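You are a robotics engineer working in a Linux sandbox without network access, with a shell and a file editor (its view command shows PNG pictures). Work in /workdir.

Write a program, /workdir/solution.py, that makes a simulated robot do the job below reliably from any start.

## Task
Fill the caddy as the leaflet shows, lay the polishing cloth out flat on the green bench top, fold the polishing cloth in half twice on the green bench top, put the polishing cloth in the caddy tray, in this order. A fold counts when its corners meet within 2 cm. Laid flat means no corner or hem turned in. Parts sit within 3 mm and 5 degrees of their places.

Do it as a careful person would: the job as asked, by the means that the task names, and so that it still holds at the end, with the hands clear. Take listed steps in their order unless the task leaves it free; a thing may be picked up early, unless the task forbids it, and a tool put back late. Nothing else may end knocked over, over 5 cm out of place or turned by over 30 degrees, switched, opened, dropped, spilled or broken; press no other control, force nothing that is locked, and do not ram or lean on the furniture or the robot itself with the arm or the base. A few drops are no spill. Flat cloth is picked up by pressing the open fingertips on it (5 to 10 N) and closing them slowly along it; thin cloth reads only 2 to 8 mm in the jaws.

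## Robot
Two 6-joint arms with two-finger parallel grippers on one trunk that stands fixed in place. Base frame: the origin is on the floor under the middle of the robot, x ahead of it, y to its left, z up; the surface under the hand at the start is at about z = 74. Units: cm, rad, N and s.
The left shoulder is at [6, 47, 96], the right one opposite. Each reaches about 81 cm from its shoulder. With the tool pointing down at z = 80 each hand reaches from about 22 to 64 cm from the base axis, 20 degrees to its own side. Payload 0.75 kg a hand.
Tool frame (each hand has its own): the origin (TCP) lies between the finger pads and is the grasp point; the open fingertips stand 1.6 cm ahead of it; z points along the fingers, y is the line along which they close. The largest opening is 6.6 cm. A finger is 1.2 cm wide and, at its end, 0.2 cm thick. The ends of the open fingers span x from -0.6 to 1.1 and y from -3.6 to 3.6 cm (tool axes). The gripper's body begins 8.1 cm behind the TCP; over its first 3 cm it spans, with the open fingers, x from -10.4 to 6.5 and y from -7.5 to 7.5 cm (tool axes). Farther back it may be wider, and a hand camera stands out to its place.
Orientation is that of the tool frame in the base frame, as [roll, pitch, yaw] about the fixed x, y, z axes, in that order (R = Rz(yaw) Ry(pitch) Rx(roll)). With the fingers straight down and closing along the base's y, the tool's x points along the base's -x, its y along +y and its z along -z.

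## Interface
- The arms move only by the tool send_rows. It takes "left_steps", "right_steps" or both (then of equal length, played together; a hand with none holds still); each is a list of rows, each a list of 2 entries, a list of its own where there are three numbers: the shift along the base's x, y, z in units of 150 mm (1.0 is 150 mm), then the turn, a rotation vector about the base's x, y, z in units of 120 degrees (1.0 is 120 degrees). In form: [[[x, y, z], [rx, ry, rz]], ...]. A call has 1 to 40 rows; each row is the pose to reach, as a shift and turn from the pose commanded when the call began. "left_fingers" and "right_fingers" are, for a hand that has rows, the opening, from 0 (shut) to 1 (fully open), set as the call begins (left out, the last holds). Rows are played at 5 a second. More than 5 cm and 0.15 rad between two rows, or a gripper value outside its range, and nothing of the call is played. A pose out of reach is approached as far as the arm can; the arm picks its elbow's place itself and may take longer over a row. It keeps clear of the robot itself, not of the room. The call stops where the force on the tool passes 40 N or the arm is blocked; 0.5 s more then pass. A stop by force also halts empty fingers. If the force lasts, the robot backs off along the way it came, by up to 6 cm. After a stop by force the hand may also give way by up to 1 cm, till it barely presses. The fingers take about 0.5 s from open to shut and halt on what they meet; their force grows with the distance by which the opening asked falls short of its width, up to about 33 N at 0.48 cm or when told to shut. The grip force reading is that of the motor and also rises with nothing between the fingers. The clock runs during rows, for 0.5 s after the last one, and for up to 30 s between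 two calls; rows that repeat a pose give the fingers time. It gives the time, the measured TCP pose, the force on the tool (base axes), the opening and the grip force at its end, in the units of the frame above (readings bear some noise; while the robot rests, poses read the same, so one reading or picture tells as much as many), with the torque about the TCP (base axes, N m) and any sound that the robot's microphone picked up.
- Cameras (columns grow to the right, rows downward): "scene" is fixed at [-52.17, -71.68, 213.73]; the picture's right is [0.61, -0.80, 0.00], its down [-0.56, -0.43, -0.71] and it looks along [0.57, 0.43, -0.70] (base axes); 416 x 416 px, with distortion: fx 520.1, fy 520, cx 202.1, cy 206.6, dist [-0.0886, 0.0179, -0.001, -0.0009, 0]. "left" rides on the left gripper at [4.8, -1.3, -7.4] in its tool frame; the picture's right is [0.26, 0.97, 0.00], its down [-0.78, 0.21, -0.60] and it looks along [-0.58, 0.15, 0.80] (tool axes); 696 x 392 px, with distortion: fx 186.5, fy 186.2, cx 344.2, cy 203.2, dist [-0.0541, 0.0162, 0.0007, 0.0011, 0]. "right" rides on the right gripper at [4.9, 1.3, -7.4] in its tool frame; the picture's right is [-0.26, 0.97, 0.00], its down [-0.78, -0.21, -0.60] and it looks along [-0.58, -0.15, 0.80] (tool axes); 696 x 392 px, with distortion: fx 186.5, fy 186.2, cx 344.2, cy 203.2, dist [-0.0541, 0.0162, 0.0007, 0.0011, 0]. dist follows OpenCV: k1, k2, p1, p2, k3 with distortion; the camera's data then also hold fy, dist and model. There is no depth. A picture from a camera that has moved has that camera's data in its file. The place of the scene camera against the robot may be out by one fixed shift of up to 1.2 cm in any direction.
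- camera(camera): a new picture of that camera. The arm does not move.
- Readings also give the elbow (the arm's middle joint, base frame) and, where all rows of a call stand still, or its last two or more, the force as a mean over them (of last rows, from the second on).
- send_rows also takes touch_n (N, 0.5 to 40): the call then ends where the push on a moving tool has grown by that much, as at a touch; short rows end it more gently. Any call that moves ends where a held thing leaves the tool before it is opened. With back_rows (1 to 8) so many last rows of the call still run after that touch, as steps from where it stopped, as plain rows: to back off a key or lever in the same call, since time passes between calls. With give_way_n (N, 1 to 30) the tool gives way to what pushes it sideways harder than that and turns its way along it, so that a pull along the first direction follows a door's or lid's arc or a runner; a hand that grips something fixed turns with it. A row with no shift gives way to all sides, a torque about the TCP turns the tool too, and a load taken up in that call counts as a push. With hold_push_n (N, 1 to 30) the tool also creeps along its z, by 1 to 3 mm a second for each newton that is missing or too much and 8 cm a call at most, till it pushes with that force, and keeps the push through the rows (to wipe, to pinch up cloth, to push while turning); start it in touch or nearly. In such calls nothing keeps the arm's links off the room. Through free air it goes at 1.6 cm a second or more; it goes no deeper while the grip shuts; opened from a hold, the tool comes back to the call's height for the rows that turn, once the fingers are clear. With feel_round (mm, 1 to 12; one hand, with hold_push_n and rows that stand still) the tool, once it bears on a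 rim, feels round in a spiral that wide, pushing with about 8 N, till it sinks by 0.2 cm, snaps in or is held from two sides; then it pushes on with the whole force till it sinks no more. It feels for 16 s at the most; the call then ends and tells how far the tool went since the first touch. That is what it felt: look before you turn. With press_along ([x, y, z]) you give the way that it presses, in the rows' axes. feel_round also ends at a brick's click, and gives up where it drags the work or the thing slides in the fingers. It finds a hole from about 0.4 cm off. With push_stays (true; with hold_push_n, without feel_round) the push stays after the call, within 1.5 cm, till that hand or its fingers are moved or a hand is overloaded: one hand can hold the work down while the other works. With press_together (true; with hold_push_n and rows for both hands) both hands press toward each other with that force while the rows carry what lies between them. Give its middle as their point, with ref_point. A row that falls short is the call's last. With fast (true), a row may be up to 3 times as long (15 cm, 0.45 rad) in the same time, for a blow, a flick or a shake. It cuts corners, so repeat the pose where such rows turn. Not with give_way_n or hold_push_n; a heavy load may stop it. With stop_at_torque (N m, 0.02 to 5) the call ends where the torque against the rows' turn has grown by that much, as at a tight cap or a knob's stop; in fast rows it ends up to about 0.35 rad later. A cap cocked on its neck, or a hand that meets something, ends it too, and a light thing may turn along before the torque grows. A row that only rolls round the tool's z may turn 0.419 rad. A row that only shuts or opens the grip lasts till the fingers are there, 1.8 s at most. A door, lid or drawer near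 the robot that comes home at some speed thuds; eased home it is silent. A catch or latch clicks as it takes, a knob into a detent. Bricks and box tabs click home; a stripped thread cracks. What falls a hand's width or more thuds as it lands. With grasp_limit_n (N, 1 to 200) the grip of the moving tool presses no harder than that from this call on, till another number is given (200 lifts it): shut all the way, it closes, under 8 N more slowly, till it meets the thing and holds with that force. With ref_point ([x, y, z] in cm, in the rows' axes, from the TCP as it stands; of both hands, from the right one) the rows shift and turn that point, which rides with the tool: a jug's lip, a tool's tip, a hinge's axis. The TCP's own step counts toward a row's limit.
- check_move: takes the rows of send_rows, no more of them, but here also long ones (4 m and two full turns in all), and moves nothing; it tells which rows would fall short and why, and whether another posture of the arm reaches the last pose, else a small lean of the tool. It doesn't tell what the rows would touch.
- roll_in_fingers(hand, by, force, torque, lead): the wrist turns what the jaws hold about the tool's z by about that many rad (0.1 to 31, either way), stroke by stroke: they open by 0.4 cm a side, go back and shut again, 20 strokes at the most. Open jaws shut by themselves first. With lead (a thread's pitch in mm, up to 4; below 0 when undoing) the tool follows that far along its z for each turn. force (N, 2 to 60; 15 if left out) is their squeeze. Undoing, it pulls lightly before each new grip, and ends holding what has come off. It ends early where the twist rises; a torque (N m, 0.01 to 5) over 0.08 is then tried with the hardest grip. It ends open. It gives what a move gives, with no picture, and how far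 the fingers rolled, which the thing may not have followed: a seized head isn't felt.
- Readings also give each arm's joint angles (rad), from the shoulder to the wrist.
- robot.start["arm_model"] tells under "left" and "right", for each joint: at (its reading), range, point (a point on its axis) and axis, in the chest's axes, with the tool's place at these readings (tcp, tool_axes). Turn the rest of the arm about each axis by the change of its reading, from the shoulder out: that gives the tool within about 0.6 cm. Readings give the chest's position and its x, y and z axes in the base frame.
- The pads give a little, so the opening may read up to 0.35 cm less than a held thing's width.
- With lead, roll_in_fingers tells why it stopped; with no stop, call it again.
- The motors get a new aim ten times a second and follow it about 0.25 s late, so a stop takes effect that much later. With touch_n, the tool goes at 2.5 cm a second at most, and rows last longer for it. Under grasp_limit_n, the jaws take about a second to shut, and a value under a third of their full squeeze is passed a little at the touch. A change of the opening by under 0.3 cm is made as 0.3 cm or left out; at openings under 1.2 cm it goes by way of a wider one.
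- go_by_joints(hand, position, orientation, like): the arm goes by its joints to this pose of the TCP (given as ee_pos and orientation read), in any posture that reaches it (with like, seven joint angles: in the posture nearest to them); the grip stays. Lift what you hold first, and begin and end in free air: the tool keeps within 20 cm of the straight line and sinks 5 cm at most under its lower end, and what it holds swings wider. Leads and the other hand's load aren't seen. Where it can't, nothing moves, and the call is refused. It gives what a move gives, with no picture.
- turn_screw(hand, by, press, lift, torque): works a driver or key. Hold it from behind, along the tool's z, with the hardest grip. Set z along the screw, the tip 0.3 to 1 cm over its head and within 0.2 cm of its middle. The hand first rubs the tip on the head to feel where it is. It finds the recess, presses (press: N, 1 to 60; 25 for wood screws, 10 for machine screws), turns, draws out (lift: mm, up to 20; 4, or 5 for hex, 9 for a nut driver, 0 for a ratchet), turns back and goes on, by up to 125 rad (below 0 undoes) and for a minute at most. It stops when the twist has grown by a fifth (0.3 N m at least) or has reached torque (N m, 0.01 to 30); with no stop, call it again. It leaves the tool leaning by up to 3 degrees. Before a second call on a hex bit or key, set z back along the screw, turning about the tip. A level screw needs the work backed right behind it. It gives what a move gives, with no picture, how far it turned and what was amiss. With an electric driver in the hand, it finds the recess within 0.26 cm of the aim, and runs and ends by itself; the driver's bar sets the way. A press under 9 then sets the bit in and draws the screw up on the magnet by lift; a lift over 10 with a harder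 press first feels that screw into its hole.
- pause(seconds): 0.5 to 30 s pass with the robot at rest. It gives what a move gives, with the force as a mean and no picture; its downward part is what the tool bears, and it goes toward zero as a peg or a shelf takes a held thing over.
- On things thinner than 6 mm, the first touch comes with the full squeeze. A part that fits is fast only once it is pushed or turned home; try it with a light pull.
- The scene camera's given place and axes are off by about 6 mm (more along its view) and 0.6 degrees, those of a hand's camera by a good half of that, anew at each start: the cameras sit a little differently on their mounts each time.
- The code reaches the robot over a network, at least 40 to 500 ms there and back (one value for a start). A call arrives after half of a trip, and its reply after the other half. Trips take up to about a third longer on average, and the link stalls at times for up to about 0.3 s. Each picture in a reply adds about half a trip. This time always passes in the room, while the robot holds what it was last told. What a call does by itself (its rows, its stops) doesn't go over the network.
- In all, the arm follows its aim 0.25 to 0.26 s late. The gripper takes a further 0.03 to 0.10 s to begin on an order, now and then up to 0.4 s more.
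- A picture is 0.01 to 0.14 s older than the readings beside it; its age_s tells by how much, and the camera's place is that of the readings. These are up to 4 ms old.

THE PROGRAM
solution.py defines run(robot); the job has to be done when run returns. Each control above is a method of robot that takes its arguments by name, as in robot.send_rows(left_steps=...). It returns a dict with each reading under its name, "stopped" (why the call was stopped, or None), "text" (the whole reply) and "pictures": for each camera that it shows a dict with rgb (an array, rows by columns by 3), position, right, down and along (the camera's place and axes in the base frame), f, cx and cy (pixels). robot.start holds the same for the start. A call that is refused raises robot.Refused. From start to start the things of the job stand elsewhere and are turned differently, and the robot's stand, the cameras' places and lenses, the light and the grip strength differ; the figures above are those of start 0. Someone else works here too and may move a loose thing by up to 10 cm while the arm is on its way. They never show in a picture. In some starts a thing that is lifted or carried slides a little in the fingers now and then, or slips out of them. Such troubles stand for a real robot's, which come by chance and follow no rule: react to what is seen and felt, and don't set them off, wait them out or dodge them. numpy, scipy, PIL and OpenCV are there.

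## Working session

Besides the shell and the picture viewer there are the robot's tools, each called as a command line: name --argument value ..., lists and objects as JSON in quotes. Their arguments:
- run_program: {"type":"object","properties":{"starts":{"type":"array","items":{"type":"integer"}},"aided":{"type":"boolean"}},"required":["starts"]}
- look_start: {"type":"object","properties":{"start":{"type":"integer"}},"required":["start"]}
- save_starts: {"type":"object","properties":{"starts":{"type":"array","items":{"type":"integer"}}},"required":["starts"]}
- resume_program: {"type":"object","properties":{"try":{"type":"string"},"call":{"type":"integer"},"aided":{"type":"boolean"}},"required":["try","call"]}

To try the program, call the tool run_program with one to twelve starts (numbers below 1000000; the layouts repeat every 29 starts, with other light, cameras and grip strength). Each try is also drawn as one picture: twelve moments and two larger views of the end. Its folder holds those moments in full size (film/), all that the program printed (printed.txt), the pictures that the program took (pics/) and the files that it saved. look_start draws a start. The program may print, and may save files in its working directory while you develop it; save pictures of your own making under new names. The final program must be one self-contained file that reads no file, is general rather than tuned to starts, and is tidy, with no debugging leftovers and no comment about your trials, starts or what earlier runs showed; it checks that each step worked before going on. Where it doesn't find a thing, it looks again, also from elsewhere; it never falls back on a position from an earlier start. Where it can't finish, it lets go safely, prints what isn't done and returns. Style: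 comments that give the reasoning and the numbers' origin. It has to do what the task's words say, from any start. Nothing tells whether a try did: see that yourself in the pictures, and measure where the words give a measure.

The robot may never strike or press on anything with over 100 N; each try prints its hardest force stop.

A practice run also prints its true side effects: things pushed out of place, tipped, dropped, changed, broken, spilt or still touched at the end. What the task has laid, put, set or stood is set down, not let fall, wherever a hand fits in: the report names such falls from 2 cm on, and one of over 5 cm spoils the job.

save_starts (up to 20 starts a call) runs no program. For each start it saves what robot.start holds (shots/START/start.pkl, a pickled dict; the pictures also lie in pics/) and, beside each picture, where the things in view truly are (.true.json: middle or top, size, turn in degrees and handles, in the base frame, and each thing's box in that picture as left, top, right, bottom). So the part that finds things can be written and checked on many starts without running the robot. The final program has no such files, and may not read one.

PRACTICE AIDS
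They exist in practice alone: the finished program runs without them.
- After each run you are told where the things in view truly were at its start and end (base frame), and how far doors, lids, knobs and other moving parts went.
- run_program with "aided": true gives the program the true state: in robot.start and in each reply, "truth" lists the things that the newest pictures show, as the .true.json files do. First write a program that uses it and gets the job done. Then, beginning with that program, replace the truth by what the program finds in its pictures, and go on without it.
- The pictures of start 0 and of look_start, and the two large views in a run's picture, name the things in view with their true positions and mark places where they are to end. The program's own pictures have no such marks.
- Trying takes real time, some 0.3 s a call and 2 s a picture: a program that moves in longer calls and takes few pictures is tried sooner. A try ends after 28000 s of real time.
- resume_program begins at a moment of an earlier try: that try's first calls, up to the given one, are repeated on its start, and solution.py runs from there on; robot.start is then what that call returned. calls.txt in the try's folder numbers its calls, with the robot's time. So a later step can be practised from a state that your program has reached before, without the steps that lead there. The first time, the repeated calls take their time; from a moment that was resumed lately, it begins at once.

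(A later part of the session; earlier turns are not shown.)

View /workdir/tmp/v.png

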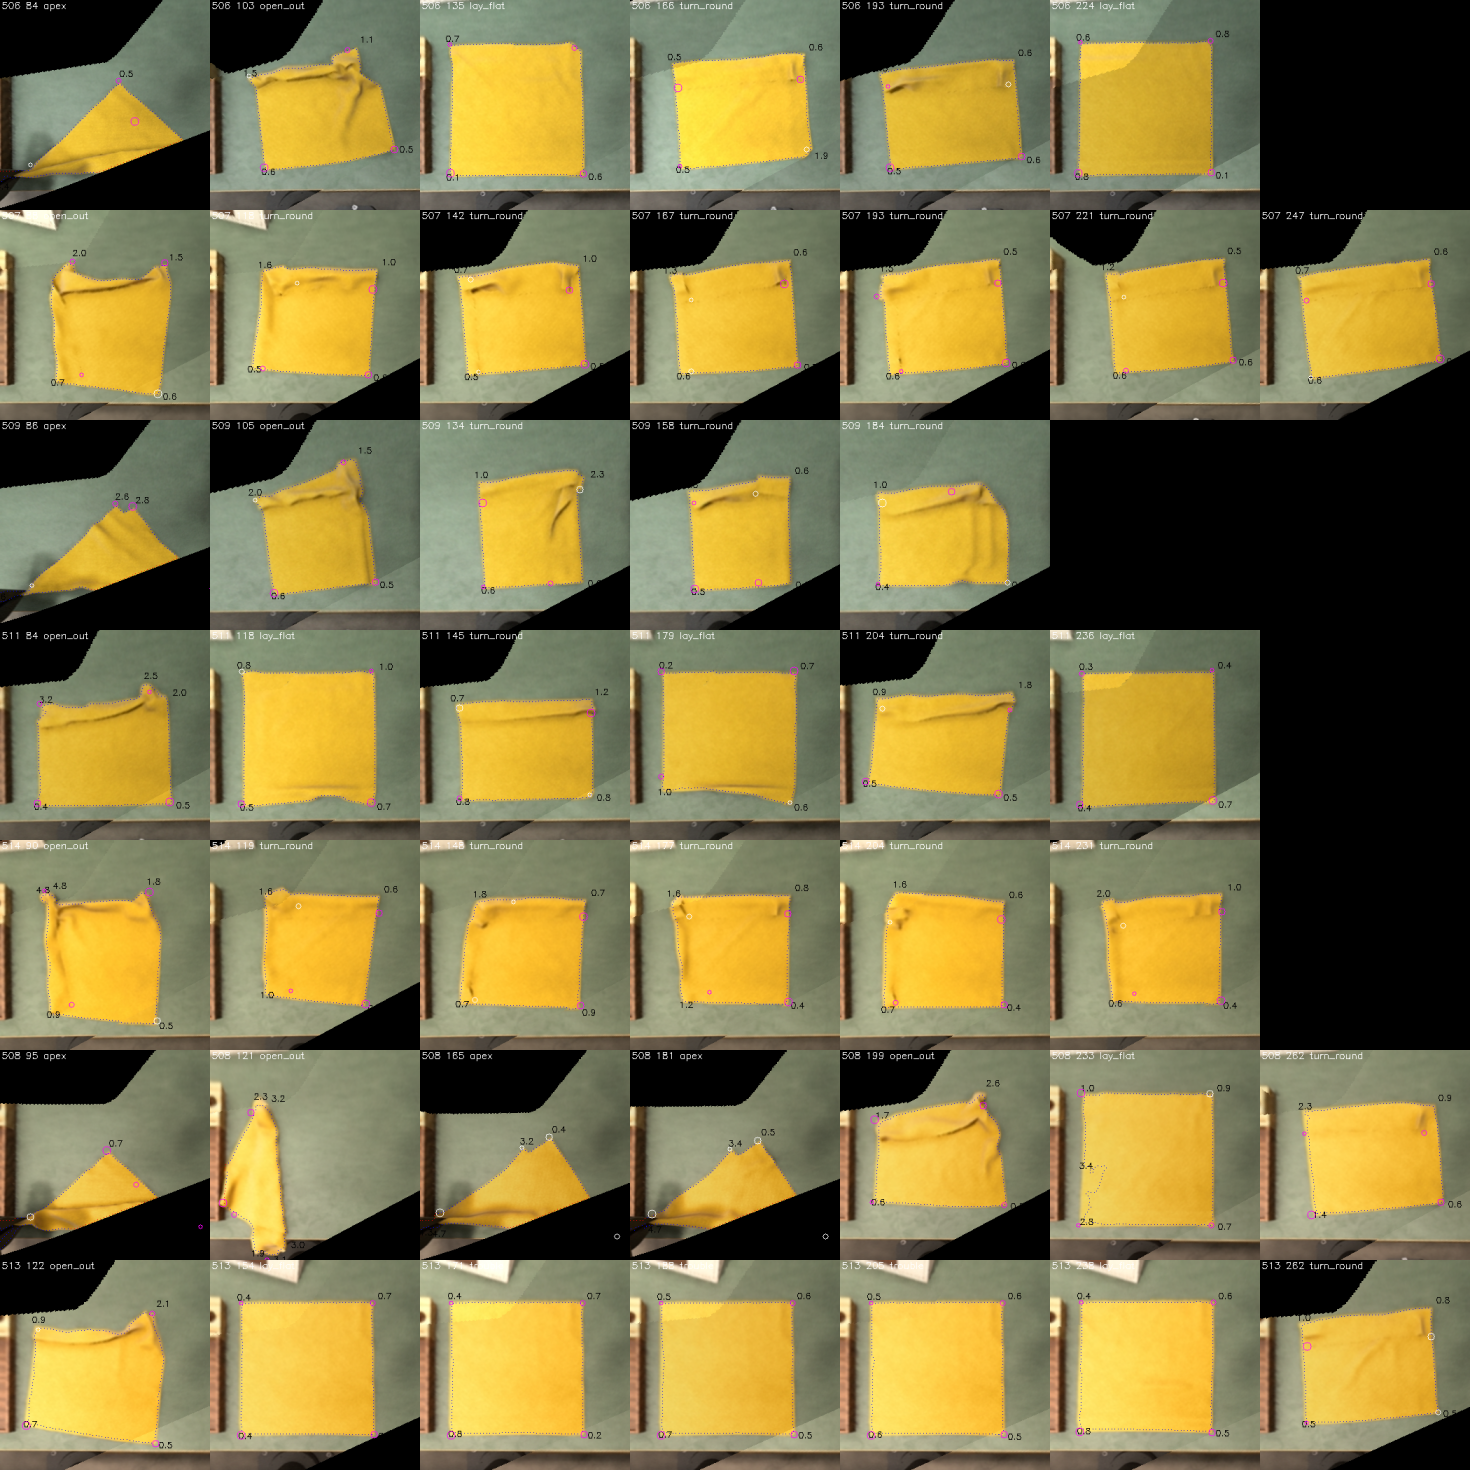

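```bash
cd /workdir; wc -l src/*.py; cat src/i_cloth.py
```

```text
   379 src/a_geom.py
   163 src/b_view.py
   180 src/c_caddy.py
    24 src/cam.py
   339 src/d_bottle.py
    76 src/dbg.py
   146 src/e_scene.py
    37 src/expbase.py
   167 src/f_plan.py
   129 src/g_work.py
   212 src/h_fill.py
   149 src/i_cloth.py
   291 src/j_hands.py
   300 src/k_spread.py
    33 src/kin.py
   306 src/l_fold.py
  2931 total


# ---------------------------------------------------------------- seeing the cloth

SIDE = 31.5                           # of the square cloth, as measured in the pictures
CELL = 0.2                            # of the maps of the bench


def yellow(view):
    """How much each pixel looks like the cloth; overexposed, it is paler and greener."""
    bright = ramp(view.val, 220, 250)
    return view.hue_near(45 + 4 * bright, 11 + 4 * bright) * ramp(view.sat + 0.15 * bright, 0.4, 0.6)


def crossing(a, u, b, v):
    """Where two level lines meet, each given as a point and a direction."""
    return a + u * np.cross(b - a, v)[2] / (np.cross(u, v)[2] + 1e-9)


class Outline:
    """The cloth's outline on the bench, from one or more views."""

    def __init__(self, views, scene, in_tray=False):
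        xs, ys = np.arange(12, 90, CELL), scene.caddy[1] + np.arange(-90, 15, CELL)
        cells = grid(xs, ys, BENCH_Z + (CADDY_FLOOR + 0.5 if in_tray else 0.1))
        cloth, seen = np.ones(cells.shape[:2], np.float32), np.zeros(cells.shape[:2], bool)
        for view in views:
            colour, free = cv2.split(sample(np.dstack([yellow(view), view.free]).astype(np.float32),
                                            view.project(cells, spread=3.0)))
            # What stands up from the bench hides some of it, but never the same part in all views.
            cloth = np.where(free > 0.99, np.minimum(cloth, colour), cloth)
            seen |= free > 0.99
        # The caddy's pale block and the oil in it look much like the cloth.
        before_block = (cells - at_height(scene.caddy, 0)) @ flat(scene.caddy[2]) < BLOCK_X - 0.3
        seen &= before_block if in_tray else scene.caddy_distance(cells) > 0.3
        mask = cv2.morphologyEx(((cloth > 0.5) & seen).astype(np.uint8), cv2.MORPH_CLOSE, np.ones((3, 3)))
        contours = cv2.findContours(mask, cv2.RETR_EXTERNAL, cv2.CHAIN_APPROX_NONE)[0]
        contour = max(contours, key=cv2.contourArea, default=np.zeros((1, 1, 2), np.int32))
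        mask = cv2.drawContours(0 * mask, [contour], 0, 1, -1)
        self.area, self.middle, self.origin = mask.sum() * CELL ** 2, cells[mask > 0].mean(0), cells[0, 0]
        inside, outside = (cv2.distanceTransform(m, cv2.DIST_L2, cv2.DIST_MASK_PRECISE) for m in (mask, 1 - mask))
        self.depths = (inside - outside + 0.5 - mask) * CELL
        rows, columns = contour[:, 0, 1], contour[:, 0, 0]
        hidden = cv2.dilate((~seen).astype(np.uint8), np.ones((5, 5)))[rows, columns]
        # Points 0.25 cm apart, counterclockwise as seen from above.
        points = gaussian_filter1d(cells[rows, columns], 1.0, axis=0, mode="wrap")
        way = np.r_[0, np.cumsum(norm(np.diff(points, axis=0)))]
        steps = np.arange(0, way[-1] + 0.01, 0.25)
        self.points = np.array([np.interp(steps, way, column) for column in points.T]).T
        self.hidden = np.interp(steps, way, hidden) > 0

    def depth(self, points):
        """How far the points lie inside the outline; negative outside."""
        return sample(self.depths + 50, (points - self.origin)[..., 1::-1] / CELL) - 50

    def inward(self, i):
        return np.cross(UP, self.line(i - 8, i + 9)[1])

    def line(self, first, last):
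        """A point and the direction of the line through a run of the outline, and its crookedness."""
        run = np.take(self.points, np.arange(first, last), axis=0, mode="wrap")
        _, spread, axes = np.linalg.svd(run - run.mean(0), full_matrices=False)
        return run.mean(0), axes[0] * np.sign(axes[0] @ (run[-1] - run[0])), spread[1] / np.sqrt(len(run))

    def corners(self):
        """The outline's tips as (doubt, tip, inward direction, index), the likest to a corner first."""
        before, after = (unit(np.roll(self.points, k, 0) - self.points) for k in (10, -10))
        sharp = (before * after).sum(1) - 2 * (np.cross(after, before)[:, 2] < 0)
        found = []
        while sharp.max() > -0.7:
            i = sharp.argmax()
            sharp[np.arange(i - 10, i + 11) % len(sharp)] = -2
            if np.take(self.hidden, np.arange(i - 6, i + 7), mode="wrap").any():
                continue
            doubt = 0
            for length in (24, 12):   # a true corner has straight edges at a right angle
                (a, u, bend_a), (b, v, bend_b) = self.line(i - length, i - 1), self.line(i + 2, i + length + 1)
                doubt += abs(np.arcsin(np.clip(u @ v, -1, 1))) + 3 * (bend_a + bend_b)
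            tip = crossing(a, u, b, v)
            found.append((doubt, tip if norm(tip - self.points[i]) < 1 else self.points[i], unit(v - u), i))
        return sorted(found, key=lambda corner: corner[0])

    def longest_edge(self, outward):
        """A point on the longest straight edge that faces about outward, and its counterclockwise direction."""
        hull = cv2.convexHull(self.points[:, :2].astype(np.float32))
        ends = cv2.approxPolyDP(hull, 0.7, True)[:, 0]
        ends = np.c_[ends, self.points[:len(ends), 2]]
        edges = np.roll(ends, -1, 0) - ends
        i = (norm(edges) * np.maximum(np.cross(unit(edges), UP) @ outward - 0.6, 0) ** 0.25).argmax()
        return ends[i], unit(edges[i])

    def quadrangle(self):
        """Near left, near right, far right and far left corner, and the outline's worst gap to them."""
        box = cv2.boxPoints(cv2.minAreaRect(self.points[:, :2].astype(np.float32)))
        box = np.c_[box, self.points[:4, 2]]
        box = box[np.argsort([wrap(heading(p - box.mean(0)) - np.radians(270)) for p in box])]
        lines = []
        for a, b in zip(box, np.roll(box, -1, 0)):
            first, last = (norm(self.points - (a + (b - a) * share)).argmin() for share in (0.12, 0.88))
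            lines.append(self.line(first, first + max((last - first) % len(self.points), 3))[:2])
        corners = np.array([crossing(*lines[i - 1], *lines[i]) for i in range(4)])
        return corners, np.abs(self.depth(np.linspace(corners, np.roll(corners, -1, 0), 40))).max()

    def shift_in(self, view, near, radius, guess=np.zeros(3)):
        """How far a new view shows the outline round a point to have shifted, and how well it fits.

        Shifts within 4 cm of the guess are tried. The fit is 1 if all that is seen agrees.
        """
        steps = CELL * np.arange(-20 - int(radius / CELL), 21 + int(radius / CELL))
        cells = grid(near[0] + steps, near[1] + steps, self.origin[2])
        colour, free = cv2.split(sample(np.dstack([yellow(view), view.free]).astype(np.float32),
                                        view.project(cells + guess, spread=3.0)))
        depth, seen = self.depth(cells[20:-20, 20:-20]), np.float32(free > 0.99)
        pattern = np.float32(np.sign(depth) * (np.abs(depth) < 1.5) * (norm(cells[20:-20, 20:-20] - near) < radius))
        agree = cv2.matchTemplate((2 * colour - 1) * seen, pattern, cv2.TM_CCORR)
        fit = agree / np.maximum(cv2.matchTemplate(seen, np.abs(pattern), cv2.TM_CCORR), 0.4 * np.abs(pattern).sum() + 1)
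        shifts = grid(CELL * np.arange(-20, 21), CELL * np.arange(-20, 21), 0.0)
        best = np.unravel_index((fit - 0.01 * norm(shifts)).argmax(), fit.shape)
        return guess + shifts[best], fit[best]


class Hanging:
    """The cloth hanging from a point, as views from several sides show it."""

    def __init__(self, views, top):
        steps = np.arange(-14, 14.1, 0.4)
        self.heights = np.arange(BENCH_Z + 6, top[2] - 8, 0.4)
        self.cells = np.stack(np.meshgrid(top[0] + steps, top[1] + steps, self.heights, indexing="ij"), -1)
        self.gaps = 0                 # how far each cell lies outside the views' outlines, in sum
        for view in views:
            pixels = view.project(self.cells)
            labels = cv2.connectedComponents(np.uint8(yellow(view) * view.free > 0.5))[1]
            plumb = sample(np.float32(labels), pixels[25:46:2, 25:46:2].round())
            counts = np.bincount(plumb.astype(int).ravel(), minlength=2)[1:]
            if counts.max() < 200:
                raise Trouble("the hanging cloth was not seen")
            outside = ~np.isin(labels, 1 + np.flatnonzero(counts > 0.2 * counts.max()))
            distance = sample(cv2.distanceTransform(np.uint8(outside), cv2.DIST_L2, 5) - 500, pixels) + 500
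            self.gaps = self.gaps + distance * norm((top - view.pose[0])[:2]) / view.focal[0]
        # The cloth sways between the views, so a cell need not lie inside all outlines.
        self.tip = self.cells.reshape(-1, 3)[(self.cells[..., 2] + 0.8 * self.gaps).argmin()]
        self.length = top[2] - self.tip[2]

    def section(self, height, radius=np.inf):
        """The cells that the cloth may fill at this height over its tip, within a radius of it."""
        level = np.abs(self.heights - self.tip[2] - height).argmin()
        cells = self.cells[:, :, level]
        gaps = np.where(norm((cells - self.tip)[..., :2]) < radius, self.gaps[:, :, level], np.inf)
        return cells[gaps < gaps.min() + 0.2]
```

```bash
cd /workdir; cat src/j_hands.py src/l_fold.py
```

```text
# ---------------------------------------------------------------- handling the cloth

TOUCH_Z = BENCH_Z + 0.2               # of a fingertip that touches the cloth
PINCH = 4.0                           # the opening that a pinch begins with
INSET = 1.2                           # how far inside a corner the outer fingertip stands
WIDE = 4.5                            # the opening for a scoop, and for a pinch that is to be a fold
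BIASES = (0.0, -0.012, 0.012)         # the calibration may leave the hand half a degree off level
PRESS = dict(hold_push_n=7, press_along=[0, 0, -1])       # within the 5 to 10 N that cloth asks for


def on_tips(spot, rot):
    """The tool pose whose fingertips' lowest edge is at the spot."""
    return spot - rot @ [0.25 + 0.85 * np.clip(-5 * rot[2, 0], -1, 1), 0, TIP], rot


def tips_of(pose):
    return pose[0] + pose[1][:, 2] * TIP


def yaw_of(rot):
    """The heading that a tilted hand has when it is set upright."""
    return heading(turn_onto(rot[:, 2], -UP) @ rot[:, 1]) - np.pi / 2


def hands_gap(a, b):
    """The least distance between two hands at these poses."""
    balls = hand_balls(PINCH)
    one, other = (p + balls[:, :3] @ rot.T for p, rot in (a, b))
    return (norm(one[:, None] - other) - balls[:, 3] - balls[:, 3:]).min()


def glide(end, trailing, length, drag):
    """The way to its end for a hold on hanging cloth of this length, which is laid out trailing.

    The numbers are those of a chain drawn over a rough top, so the cloth stays just taut; its
    lower edge is dragged a little as well, which rolls out what has landed turned under.
    """
    return [end + trailing * (length * ahead + drag * undragged) + UP * length * height
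            for height, ahead, undragged in ((1.03, 1, 1), (0.87, 0.67, 0.7), (0.66, 0.4, 0.5),
                                             (0.38, 0.16, 0.25), (0.17, 0.05, 0.08))]


class Pinch:
    """One hand pinching the cloth near a point of its outline, where the cloth runs inward.

    With both fingertips on the cloth, the top layer comes up as a pleat. With a dip, the hand
    leans so that only its outer fingertip is down, beside the edge: that scoops up all layers.
    """

    def __init__(self, arm, tip, inward, spot, yaw, opening, dip=0.0, lean=0.0):
        self.arm, self.tip, self.inward, self.spot = arm, tip, inward, at_height(spot, TOUCH_Z)
        self.yaw, self.opening, self.dip, self.lean = yaw, opening, dip, lean
        across = flat(yaw + np.pi / 2)
        self.across = across if across @ inward > 0 else -across
        self.fingers = self.spot + np.outer([1, -1], self.across) * opening / 2      # inner, outer
        # The place on the flat cloth that the shut fingertips hold.
        self.hold = at_height(self.spot if dip else self.fingers[0], BENCH_Z)
        # To reach farther, the hand tilts about the jaws' line, which keeps the fingertips' heights.
        bearing = arm.bearing(spot)
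        for self.tilt in np.arange(lean, 0.85, 0.07):
            rot = rot_of(np.cross(self.across, UP) * dip) @ tool(yaw, self.tilt * np.sign(np.cos(yaw - bearing)))
            self.pose = on_tips(self.spot + UP * max(np.sin(abs(dip)) * opening / 2 - 0.1 * (dip > 0), 0), rot)
            if arm.reaches(lifted(self.pose, 6)) and arm.reaches((self.pose[0] + 0.5 * flat(bearing), self.pose[1])):
                break

    def moved(self, tip, inward=None):
        """The same pinch for the cloth lying with its tip elsewhere, and perhaps turned."""
        turn = 0.0 if inward is None else heading(inward) - heading(self.inward)
        return Pinch(self.arm, tip, rot_z(turn) @ self.inward, tip + rot_z(turn) @ (self.spot - self.tip),
                     self.yaw + turn, self.opening, self.dip, self.lean)


class Handling:
    """Looking at the cloth, pinching it up, carrying it and letting it go."""

    def __init__(self, work):
        self.work, self.rig, self.scene = work, work.rig, work.scene
        self.left, self.right = work.left, work.right

    def view_of(self, arm, target, distance=42):
        """A picture with the target in the middle of the part that the fingers leave free."""
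        bearing = arm.bearing(target)
        target = at_height(target, BENCH_Z) - flat(bearing) * 0.07 * distance
        for tilt in (5, 15, 25, 35, 45, 55, 65):
            pose = aimed(target, distance, bearing, tilt)
            if arm.reaches(pose):
                break
        self.work.go(arm, pose, opening=0, speed=26)
        self.rig.last_view = self.rig.look(arm); return self.rig.last_view  # say(
        return self.rig.look(arm)

    def survey(self, near):
        """The cloth's outline, from as many views as it takes to see all of it."""
        views, targets = [], []
        elsewhere = [np.array([x, self.scene.caddy[1] + y, BENCH_Z]) for y in (-50, -28, -72) for x in (36, 56)]
        for _ in range(8):
            targets.append(at_height(near, BENCH_Z))
            views.append(self.view_of(self.right, near))
            outline = Outline(views, self.scene)
            unseen = outline.points[outline.hidden] if outline.area > 40 else np.array(elsewhere)
            gaps = norm(unseen[:, None] - targets).min(1)
            if gaps.max(initial=0) < 5:
                break
            # Aimed beyond the hidden stretch, the next view shows what the cloth has there.
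            near = unseen[gaps.argmax()] + 4 * unit(unseen[gaps.argmax()] - outline.middle) * (outline.area > 40)
        outline.views = views  # say(
        if outline.area <= 40:
            raise Trouble("the cloth was not found on the bench")
        return outline

    def rate(self, pinch):
        """How awkward a pinch is; infinite if it can't be made."""
        cost = 0.5 * posture_cost(pinch.arm, pinch.pose, 6, 0.22, 2.88) + 1.5 * pinch.tilt
        cost += 0.15 * abs(wrap(pinch.yaw - pinch.arm.bearing(pinch.spot)))
        if not np.isfinite(cost) or pinch.fingers[:, 0].min() < self.scene.front + 0.5:
            return np.inf
        balls = hand_balls(pinch.opening)
        gap = self.scene.clearance([lifted(pinch.pose, 0.5)], balls[balls[:, 2] < -0.9])[0]
        return cost if gap > 0.8 and self.scene.caddy_distance(pinch.fingers).min() > 1.2 else np.inf

    def choices(self, arm, tip, inward, spots, opening=PINCH, ending=None):
        """(cost, pinch) for each of (spot, the jaws' line, cost), with the hand either way round.

        ending is the tip and inward direction that the cloth is to be laid down with.
        """
        found = []
        for spot, across, cost in spots:
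            for side in (1, -1):
                pinch = Pinch(arm, tip, inward, spot, heading(across) + side * np.pi / 2, opening)
                total = cost + self.rate(pinch) + (self.rate(pinch.moved(*ending)) if ending else 0)
                if np.isfinite(total):
                    # It should be possible still if the cloth is found a little farther away.
                    found.append((total + min(self.rate(pinch.moved(tip + 1.5 * flat(arm.bearing(tip)))), 3.0), pinch))
        return found

    def at_corner(self, arm, outline, tip, inward, inset=INSET):
        """The choices with both fingertips on a corner; along its diagonal they often slide over it."""
        near = (tip + grid(*[np.arange(-9, 9.1, 0.2)] * 2, 0.0)).reshape(-1, 3)
        spots = []
        for turn in np.arange(-1.6, 1.3, 0.4):
            across = flat(heading(inward) + turn)
            fingers = near + across * PINCH / 2 * np.array([1, -1])[:, None, None]
            depth = np.minimum(outline.depth(fingers), fingers[..., 0] - self.scene.front).min(0)
            spot = near[(norm(near - tip) + 10 * np.maximum(0.7 * inset - depth, 0)).argmin()]
            spots.append((spot, across, abs(abs(turn) - 0.8)))
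        return self.choices(arm, tip, inward, spots)

    @staticmethod
    def best_of(*choices, beside=None):
        """The best pinches, one from each hand's choices, that keep the hands clear of each other."""
        for picks in sorted(product(*choices), key=lambda picks: sum(cost for cost, _ in picks)):
            poses = [pinch.pose for _, pinch in picks] + ([beside] if beside else [])
            if len(poses) < 2 or min(hands_gap(lifted(poses[0], up), poses[1]) for up in (-2, 2)) > 3:
                return [pinch for _, pinch in picks]
        raise Trouble("the hands can't reach the cloth")

    def hover(self, pinch, height=6):
        self.work.go(pinch.arm, self.scene.raised(pinch.arm, pinch.pose, height), opening=pinch.opening)
        return self.rig.look(pinch.arm)

    def press(self, pinches, opened, rows, slide=0.0, dips=(0.0, 0.0), sink=0.0, apart=0.0, **options):
        """Bear on the bench with the jaws set to a share of their opening, sliding outward by slide.

        The hands lean farther outward by dips, about their wrists, whose joints stick least.
        """
        options = {**PRESS, **options}
        for pinch, dip in zip(pinches, dips):
            turn = np.cross(pinch.across, UP) * dip
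            shift = np.cross(turn, pinch.pose[1][:, 2] * WRIST_TO_TCP)
            way = np.array([0, apart * pinch.arm.side, -sink]) - slide * pinch.across
            options[pinch.arm.name + "_steps"] = [
                [((shift + way * min(row / 3, 1)) / 15).tolist(), (turn / np.radians(120)).tolist()]
                for row in range(1, rows + 1)]
            options[pinch.arm.name + "_fingers"] = min(opened * pinch.opening / MAX_OPENING, 1.0)
        self.rig.send(**options)
        for pinch in pinches:
            pinch.arm.lead = np.zeros(6)
            pinch.arm.resync()
            pinch.arm.goal = pinch.arm.pose

    def lines(self, ways, speed, **options):
        """Straight moves of the hands in step, as {arm: [poses]}."""
        return self.rig.play({arm: arm.line(*poses, speed=speed) for arm, poses in ways.items()}, **options)

    def touch_down(self, pinches):
        """Come down onto the cloth from 1.2 cm above; creeping alone, a joint might stick."""
        if not all(np.isfinite(posture_cost(p.arm, p.pose, 0, 0.18, 2.92)) for p in pinches):
            raise Trouble("the cloth is out of reach")
        self.lines({p.arm: [lifted(p.pose, 1.2)] for p in pinches}, 9, hold=1)
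        for pinch in pinches:
            self.rig.settle(pinch.arm, lifted(pinch.pose, 1.2), 0.25, 2)
        self.lines({p.arm: [lifted(p.pose, -0.15)] for p in pinches}, 4, hold=1, free=False)

    def level(self, pinches, opened, bias=0.0):
        """Bear on the bench with both fingertips: a degree off level, one is above the thin cloth."""
        for rows in (4, 3, 3, 3):
            lines = [p.arm.pose[1][:, 1] * np.sign(p.arm.pose[1][:, 1] @ p.across) for p in pinches]
            lacks = np.array([p.dip + bias - np.arcsin(line[2]) for p, line in zip(pinches, lines)])
            say("   level", np.degrees(lacks))
            if rows == 3 and np.abs(lacks).max() < 0.005:
                break
            self.press(pinches, opened, rows, dips=lacks * (np.abs(lacks) > 0.003))

    def pinch_up(self, *pinches, bias=0.0):
        """Press the open fingertips down, shut them along the cloth and tell whether they hold it."""
        self.touch_down(pinches)
        self.level(pinches, 1, bias)
        say("  pressed", [(p.arm.pose[0] - p.pose[0], p.arm.force[2]) for p in pinches])
        self.press(pinches, 0, 4)
        say("  shut", [(p.arm.pose[0] - p.pose[0], p.arm.width, p.arm.grip) for p in pinches])
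        self.lines({p.arm: [lifted(p.pose, 2.2)] for p in pinches}, 6, hold=1)
        say("  up", [p.arm.width for p in pinches], self.rig.robot.t, true_cloth(self))
        return all(self.holds(pinch.arm) for pinch in pinches)

    def take(self, pinch, outline, radius=5.0):
        """Make a pinch where the hand's own camera shows its place to be, and return it."""
        planned = pinch
        for bias in BIASES:
            shift, fit = outline.shift_in(self.hover(pinch), planned.tip, radius, pinch.tip - planned.tip)
            pinch = planned.moved(planned.tip + shift)
            say("  hover", pinch.arm.name, self.rig.robot.n, shift[:2], fit, "yaw", np.degrees([pinch.yaw, pinch.tilt, heading(pinch.across) - heading(pinch.inward)]).round(), true_tip(self, pinch.tip))
            if fit < 0.3:
                raise Trouble("the cloth is not where it was")
            if self.pinch_up(pinch, bias=bias):
                return pinch
        raise Trouble("the cloth couldn't be pinched up")

    @staticmethod
    def holds(arm):
        """Empty jaws read 0.00 and one layer of the cloth 0.06 cm."""
        return 0.03 < arm.width < 2.5

    @staticmethod
    def holding(arm, spot, yaw, lean):
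        """Joint angles that bring the fingertips to the spot, tilted by lean or as the reach asks, or None."""
        bearing = arm.bearing(spot)
        best = (np.inf, None)
        for tilt in np.arange(lean, 1.9, 0.05):
            # Kept in the arm's own plane, the hand passes smoothly through the straight wrist.
            rot = tool(bearing, tilt, np.clip(wrap(bearing - yaw), -2.7, 2.7))
            q = arm.inverse((spot - rot[:, 2] * TIP, rot))
            if q is not None and arm.within_limits(q):
                best = min(best, (tilt + 4 * max(0.7 - q[2], 0), q), key=lambda b: b[0])
        return best[1]

    def carry(self, ways, speed=14.0, hold=1, lean=0.0):
        """Lead the hands in step along {arm: [(fingertips' spot, heading), ...]}; lean is one for all or one each."""
        qs = {}
        for (arm, way), least in zip(ways.items(), np.broadcast_to(lean, len(ways))):
            keys = np.array([[*spot, arm.bearing(spot) + wrap(turn - arm.bearing(spot)), least]
                             for spot, turn in [(tips_of(arm.pose), yaw_of(arm.pose[1])), *way]])
            keys[0, 4] = max(np.arccos(np.clip(-arm.pose[1][2, 2], -1, 1)), least)
            dense = np.vstack([np.linspace(a, b, 9)[1:] for a, b in zip(keys, keys[1:])])
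            path = [self.holding(arm, key[:3], *key[3:]) for key in dense]
            if any(q is None for q in path):
                raise Trouble(f"the {arm.name} hand can't reach as far as the cloth is to go")
            qs[arm] = np.array([arm.angles] + path)
        spans = [[max(norm(b[0] - a[0]) / (speed / 5), norm(vector_of(b[1] @ a[1].T)) / 0.11, 1e-6)
                  for a, b in zip(map(arm.forward, q), map(arm.forward, q[1:]))] for arm, q in qs.items()]
        ends = np.r_[0, np.cumsum(np.max(spans, axis=0))]
        shares = np.pad(np.linspace(0, ends[-1], int(ends[-1]) + 2), (3, 4), "edge")
        # Averaged over a second, the hanging cloth's period, the way doesn't set it swinging.
        paths = {arm: np.array([np.convolve(np.interp(shares, ends, column), [0.2] * 5, "valid")
                                for column in q.T]).T for arm, q in qs.items()}
        stopped = self.rig.play(paths, hold=hold)
        if stopped and any(norm(arm.pose[0] - arm.forward(q[-1])[0]) > 1.5 for arm, q in qs.items()):
< truncated lines 269-354 >
        shifts, fits = zip(*(outline.shift_in(view, end, 13.0) for end in ends))
        aside = outline.shift_in(view, pinch.tip, 6.0)[0] @ pinch.inward
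        say("  sighted", pinch.arm.name, self.rig.robot.n, shifts[0][:2], shifts[1][:2], aside, fits, pinch.spot, np.degrees(pinch.tilt))
        if fits[1] < 0.5 or norm(shifts[1]) > 2:
            raise Trouble("the cloth is not where it was")
        line = unit(ends[1] - ends[0])
        return pinch.moved(pinch.tip + line * (np.mean(shifts, axis=0) @ line) + pinch.inward * aside)

    def take_sides(self, outline, pinches):
        """Make a pinch on the left and on the right side at once, so that neither drags the cloth."""
        corners = outline.quadrangle()[0]
        pinches = [self.sighted(pinches[i], outline, corners[[i, 3 - i]]) for i in (1, 0)][::-1]
        empty = pinches
        for bias in BIASES:
            if self.pinch_up(*empty, bias=bias):
                return pinches
            empty = [pinch for pinch in pinches if not self.holds(pinch.arm)]
            for pinch in empty:
                self.rig.jaws(pinch.arm, pinch.opening)
        raise Trouble("the cloth's sides couldn't be pinched up")

    def fold_once(self, outline):
        """Fold to a strip along x, with the fold on the left.

        Lifted by the middles of two hems, the halves hang side by side and are drawn out on each other.
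        """
        corners = outline.quadrangle()[0]
        middles = [far + unit(near - far) * SIDE / 2 for near, far in (corners[[0, 3]], corners[[1, 2]])]
        line = unit(middles[1] - middles[0])
        left, right = self.take_sides(outline, [
            Pinch(arm, middle, line * arm.side, middle + line * arm.side * 1.4, heading(line), WIDE)
            for arm, middle in zip(self.rig.arms, middles)])
        # Here both hands reach the strip's near end, and their bodies clear the robot's platform.
        ends = [np.array([NEAR_X + 3.0 + along, -2.5 - WIDE / 2, BENCH_Z])
                for along in (0, norm(right.spot - left.spot) + 0.3)]
        way = toward(-90)
        self.lay([glide(end, way, (SIDE - WIDE) / 2, 3) + [end + 0.9 * UP] for end in ends], (0, 0))
        self.release({arm: -3 * way for arm in self.rig.arms})
        self.near = (ends[0] + ends[1]) / 2 + 6 * way

    def scoop_at(self, arm, outline, line, aside, before, dip, lean):
        """A scoop along the line on the strip's near end, so far aside from the hand's own corner.

        Its outer fingertip starts so far before that end.
        """
        inward = np.cross(line, UP) * arm.side
        corner = outline.quadrangle()[0][int(arm is self.right)]
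        # The corner itself is rounded, so the end is measured a little way from it.
        abreast = outline.points[np.abs((outline.points - corner) @ inward - max(aside, 1.8)) < 0.8]
        edge = corner + inward * aside + line * ((abreast - corner) @ line).min()
        # Turned a little, the right hand keeps its camera off the left one's.
        yaw = heading(line) + arm.side * np.pi / 2 + 0.08 * (arm is self.right)
        scoop = Pinch(arm, edge, line, edge + line * (WIDE / 2 - before), yaw, WIDE, dip, lean)
        if not np.isfinite(self.rate(scoop)):
            raise Trouble(f"the {arm.name} hand can't reach the cloth's end")
        shift, fit = outline.shift_in(self.hover(scoop), edge + inward * max(1.8 - aside, 0), 5.5)
        say("  end", arm.name, self.rig.robot.n, shift[:2], fit, scoop.spot, np.degrees(scoop.tilt))
        if fit < 0.5 or norm(shift) > 3.5:
            raise Trouble("the cloth is not where it was")
        return scoop.moved(edge + shift)

    def close_in(self, pinch, openings):
        """Narrow the jaws step by step; between steps the hand sinks, which keeps its outer fingertip down."""
        for opening in openings:
            self.press([pinch], opening / pinch.opening, 2, sink=0.12)
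            say("  step", tipz(pinch), true_cloth(self))

    def take_corners(self, scoop):
        """Scoop up both layers beside their corners.

        A fingertip rides over a flat hem, and a pinch takes the top layer alone. But a fingertip that
        bears on the corners drags both layers along, so a ridge can be pressed into them, which
        then keeps their hems off the bench for the scoop.
        """
        arm, along = scoop.arm, np.cross(UP, scoop.inward)
        ridge = Pinch(arm, scoop.tip, along, scoop.tip + scoop.inward + 0.2 * along, heading(scoop.inward), PINCH, 0.1)
        self.work.go(arm, lifted(ridge.pose, 4), opening=ridge.opening)
        self.touch_down([ridge])
        self.press([ridge], 1, 3)
        self.press([ridge], 1, 4, slide=-V["drag"] - 0.8 * self.tries)
        say("  dragged", tipz(ridge), true_cloth(self))
        self.close_in(ridge, (2.6, V["to"]))
        # Shut while it bears on them, the fingertip would slip off the corners.
        self.lines({arm: [lifted(arm.pose, 0.3)]}, 5)
        if self.tries or V["squeeze"]:
            self.rig.jaws(arm, 0 if self.tries else V["squeeze"])
        say("  creased", tipz(ridge), true_cloth(self))
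        self.rig.jaws(arm, 3.0)
        self.lines({arm: [lifted(arm.pose, 4)]}, 7)
        self.work.go(arm, lifted(scoop.pose, 4), opening=scoop.opening)
        self.touch_down([scoop])
        self.press([scoop], 1, 3)
        say("  down", tipz(scoop), true_cloth(self)); self.rig.look(arm)
        self.press([scoop], 0, 4)
        say("  shut", tipz(scoop), self.rig.robot.t, true_cloth(self))
        # Drawn aside and back, the end lies straight again and the left hand has room.
        self.rig.move(arm, (arm.pose[0] + 2 * UP - 1.5 * along - scoop.inward, arm.pose[1]), speed=6, hold=1)
        say("  up", arm.width, true_cloth(self)); self.rig.look(arm)
        if not self.holds(arm):
            raise Trouble("the strip's corners couldn't be scooped up")

    def fold_again(self, outline):
        """Turn the strip's near end over onto its far one, to a square with that fold toward the robot."""
        corners = outline.quadrangle()[0]
        line = unit(corners[2:].sum(0) - corners[:2].sum(0))
        across = np.cross(UP, line)
        self.take_corners(self.scoop_at(self.right, outline, line, BESIDE, 1.0, 0.2, 0.15))
        fold = self.scoop_at(self.left, outline, line, 0.8, 0.65, 0.17, LEAN)
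        self.touch_down([fold])
        self.press([fold], 1, 5)
        self.close_in(fold, (3.5, 2.5, 1.5))
        self.press([fold], 0, 3)
        place = at_height(tips_of(self.right.pose), BENCH_Z)
        span = (fold.hold - place) @ across

        def lead(spots, turn, speed, hold=1, lean=LEAN):
            self.carry({arm: [(spot + flat(turn + np.pi / 2) * span * (arm is self.left), turn + arm.side * np.pi / 2)
                              for spot in np.array(spots)] for arm in self.rig.arms}, speed, hold, lean)

        try:
            lead([place + 2 * line + 6 * UP], heading(line), 7)
            bared = np.array([place + line * x + across * y for x in (0, 0.5, 1) for y in np.arange(1, 6, 0.5)])
            share = shows_cloth(self.rig.look(self.right), bared)
            say("  lifted", self.rig.robot.n, self.left.width, self.right.width, "stayed", share, span, true_cloth(self))
            if share > 0.5:
                raise Trouble("the lower layer stayed on the bench")
        except Trouble:
            # Laid back, the strip can be taken up again.
            with suppress(Trouble):
                lead([place + line + 0.8 * UP], heading(line), 7, lean=(LEAN + 0.1, 0.15))
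            self.release({arm: -2 * line for arm in self.rig.arms}, 3.0, STEEP)
            raise
        # The far end is out of the left hand's reach, so the strip is drawn nearer first.
        x, y = self.scene.front - 2.3, place[1]
        lead([(x + 3.5, y, BENCH_Z + 8), (x, y, BENCH_Z + 10.5)], 0, 9)
        say("  dragged", true_cloth(self))
        lead([(x + 4, y, BENCH_Z + 12), (x + 10, y, BENCH_Z + 11.5)], 0, 9, 3)
        corner, turn = self.far_end(x + 16)
        # Let go, the end reaches 2 cm beyond the jaws; the ridge takes up 0.3 cm of the way to the corners.
        end, upright = corner + rot_z(turn) @ [-2.0, BESIDE - 0.3, 0], (LEAN, V["lean"])
        lead([end - 7 * flat(turn) + 8 * UP, end - 2.5 * flat(turn) + 4 * UP], turn, 7, 2, upright)
        # The rolling fold has pushed the lower half along a little.
        outline = Outline([self.rig.look(self.right)], self.scene)
        points = (outline.points[~outline.hidden] - corner) @ rot_z(turn)
        pushed = points[(np.abs(points[:, 1] - BESIDE - 3) < 2) & (np.abs(points[:, 0] - 0.5) < 2), 0]
        say("  pushed", self.rig.robot.n, len(pushed), np.median(pushed) if len(pushed) else 0, true_cloth(self))
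        end += flat(turn) * (np.median(pushed) if len(pushed) > 5 else 0.5)
        lead([end - 0.7 * flat(turn) + 2 * UP, end + 0.7 * UP], turn, 6, 2, upright)
        say("  laid", end, tips_of(self.right.pose), true_cloth(self)); self.rig.look(self.left); self.rig.look(self.right)
        self.release({arm: 3.5 * flat(turn) for arm in self.rig.arms}, WIDE, STEEP)
        say("  released", true_cloth(self))
        self.near = corner + [-8, 8, 0]

    def pat(self, spot):  # say(
        p = Pinch(self.right, spot, AHEAD, spot, -np.pi / 2, 1.0); self.hover(p, 4); self.touch_down([p]); self.press([p], 1, 4)  # say(
        say("  patted", true_cloth(self)); self.lines({self.right: [lifted(p.pose, 6)]}, 8, hold=2); self.rig.look(self.right); say("  off", true_cloth(self))

    def far_end(self, beyond):
        """The right corner of the strip's far end, and that end's turn, as the right hand sees them."""
        outline = Outline([self.rig.look(self.right)], self.scene)
        points = outline.points[~outline.hidden & (outline.points[:, 0] > beyond)]
        if len(points) < 40:
            raise Trouble("the strip's far end was not seen")
        left, right = (at_height(points[(points @ toward(way)).argmax()], BENCH_Z) for way in (45, -45))
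        say("  far", self.rig.robot.n, left, right, true_cloth(self))
        return right, np.clip(heading(left - right) - np.pi / 2, -0.1, 0.15)

    def see_tray(self):
        """A view from above the tray, which also tells where the caddy stands now."""
        self.work.park(self.right)
        view = self.view_of(self.left, in_caddy(self.scene.caddy, (TRAY_X + 2, 0, 0)), 26)
        origin, rot, count = self.work.caddy_in(view, (8, 5, 3, 2.5), (1.0, 0.03))
        say("  caddy", self.rig.robot.n, count, origin[:2] - self.scene.caddy[:2], heading(rot[:, 0]) - self.scene.caddy[2])
        if count >= 35:
            self.scene.move_caddy(np.r_[origin[:2], heading(rot[:, 0])])
        return view, count

    def put_in_tray(self, outline):
        """Scoop up the square by the middle of its left side, and draw it over the caddy's wall."""
        if V.get("pat") and not self.tries: self.pat(outline.points[(outline.points @ toward(-45)).argmax()] + [-1.2, 1.2, 0])  # say(
        if self.see_tray()[1] < 15:
            self.work.look_again()
        arm, caddy, corners = self.left, self.scene.caddy, outline.quadrangle()[0]
        line, middle = unit(corners[3] - corners[0]), (corners[0] + corners[3]) / 2
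        inward = np.cross(line, UP)
        abreast = outline.points[np.abs((outline.points - middle) @ line) < 1.0]
        edge = middle + inward * ((abreast - middle) @ inward).min()
        scoop = Pinch(arm, edge, inward, edge + 1.8 * inward, heading(line), 5.0, 0.25)
        say("  side", self.rate(scoop), scoop.spot, scoop.tilt)
        if not np.isfinite(self.rate(scoop)):
            raise Trouble("the left hand can't reach the folded cloth")
        shift, fit = outline.shift_in(self.hover(scoop), edge, 6)
        if fit < 0.5:
            raise Trouble("the cloth is not where it was")
        scoop = scoop.moved(edge + inward * (shift @ inward))
        self.touch_down([scoop])
        self.press([scoop], 1, 5)
        # Shoved against them first, the outer fingertip gets all the layers, not the upper ones alone.
        self.press([scoop], 1, 4, slide=-1.0)
        self.press([scoop], 0, 4)
        say("  shut", tipz(scoop), true_cloth(self))
        start = at_height(tips_of(arm.pose), BENCH_Z)
        self.carry({arm: [(start + 2.5 * UP, heading(line))]}, 6, lean=scoop.dip)
        say("  up", arm.width, true_cloth(self)); self.rig.look(arm)
        # Its right side stays on the bench, then on the wall: hanging free, it would fall open.
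        wall = -CADDY_HALF[1]
        way = [start + [0, 1, 6]] + [in_caddy(caddy, (TRAY_X, y, z)) for y, z in (
            (wall + 1, 7), (wall + 7, 7), (3, 4.5), (6.3, 2.6), (6.8, 1.8))]
        self.carry({arm: [(spot, caddy[2]) for spot in way]}, 7, lean=0.2)
        say("  drawn", tips_of(arm.pose), true_cloth(self)); self.rig.look(arm)
        self.release({arm: flat(caddy[2] + np.pi / 2)}, 1.8, ((0.5, 0.4), (1, 1.2)))
        say("  in tray", true_cloth(self))
        outline = self.by_tray()
        reach = np.abs((outline.points - in_caddy(self.scene.caddy, (TRAY_X, 0, 0))) @ rot_z(self.scene.caddy[2]))[:, :2].max()
        # Seen from above, the tray's rim is 10.3 cm from its middle.
        if outline.area < 100 or reach > 11.2 or not has_shape(outline, SIDE / 2, SIDE / 2, 0.8):
            raise Trouble("the cloth doesn't lie folded in the tray")
        self.work.park(arm)

    def by_tray(self):
        """The outline of what lies of the cloth in the tray and round it."""
        view = self.see_tray()[0]
        outline = Outline([view], self.scene, in_tray=True)
        outline.views = [view]; corners, gap = outline.quadrangle(); say("TRAY", self.rig.robot.n, self.rig.robot.t, round(outline.area / SIDE ** 2, 3), norm(corners - np.roll(corners, 1, 0)), round(float(gap), 2), corners[:, :2] - self.scene.caddy[:2], true_cloth(self))
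        return outline

    def clear_tray(self):
        """After a mishap: if the cloth lies in the tray or over its wall, lift it back onto the bench."""
        for bias in BIASES:
            outline = self.by_tray()
            if outline.area < 40 or (outline.points[:, 1] - self.scene.caddy[1]).max() < -CADDY_HALF[1] - 0.5:
                return
            cells = (outline.middle + grid(*[np.arange(-12, 12.1, 0.75)] * 2, 0.0)).reshape(-1, 3)
            room = np.minimum(outline.depth(cells), self.scene.caddy_distance(cells + 4 * UP) - 2)
            spot = cells[room.argmax()]
            floor = CADDY_FLOOR * (spot[1] > self.scene.caddy[1] - CADDY_HALF[1])
            pinch = Pinch(self.left, spot, AHEAD, spot, np.pi / 2, 5.0)
            pinch.pose = lifted(pinch.pose, floor + 0.3)
            self.work.go(self.left, lifted(pinch.pose, 8), opening=pinch.opening)
            self.pinch_up(pinch, bias=bias)
            self.let_go()
        raise Trouble("the cloth couldn't be taken out of the tray again")
V = dict(drag=1.2, to=1.2, squeeze=0, lean=-0.05)  # say(
```

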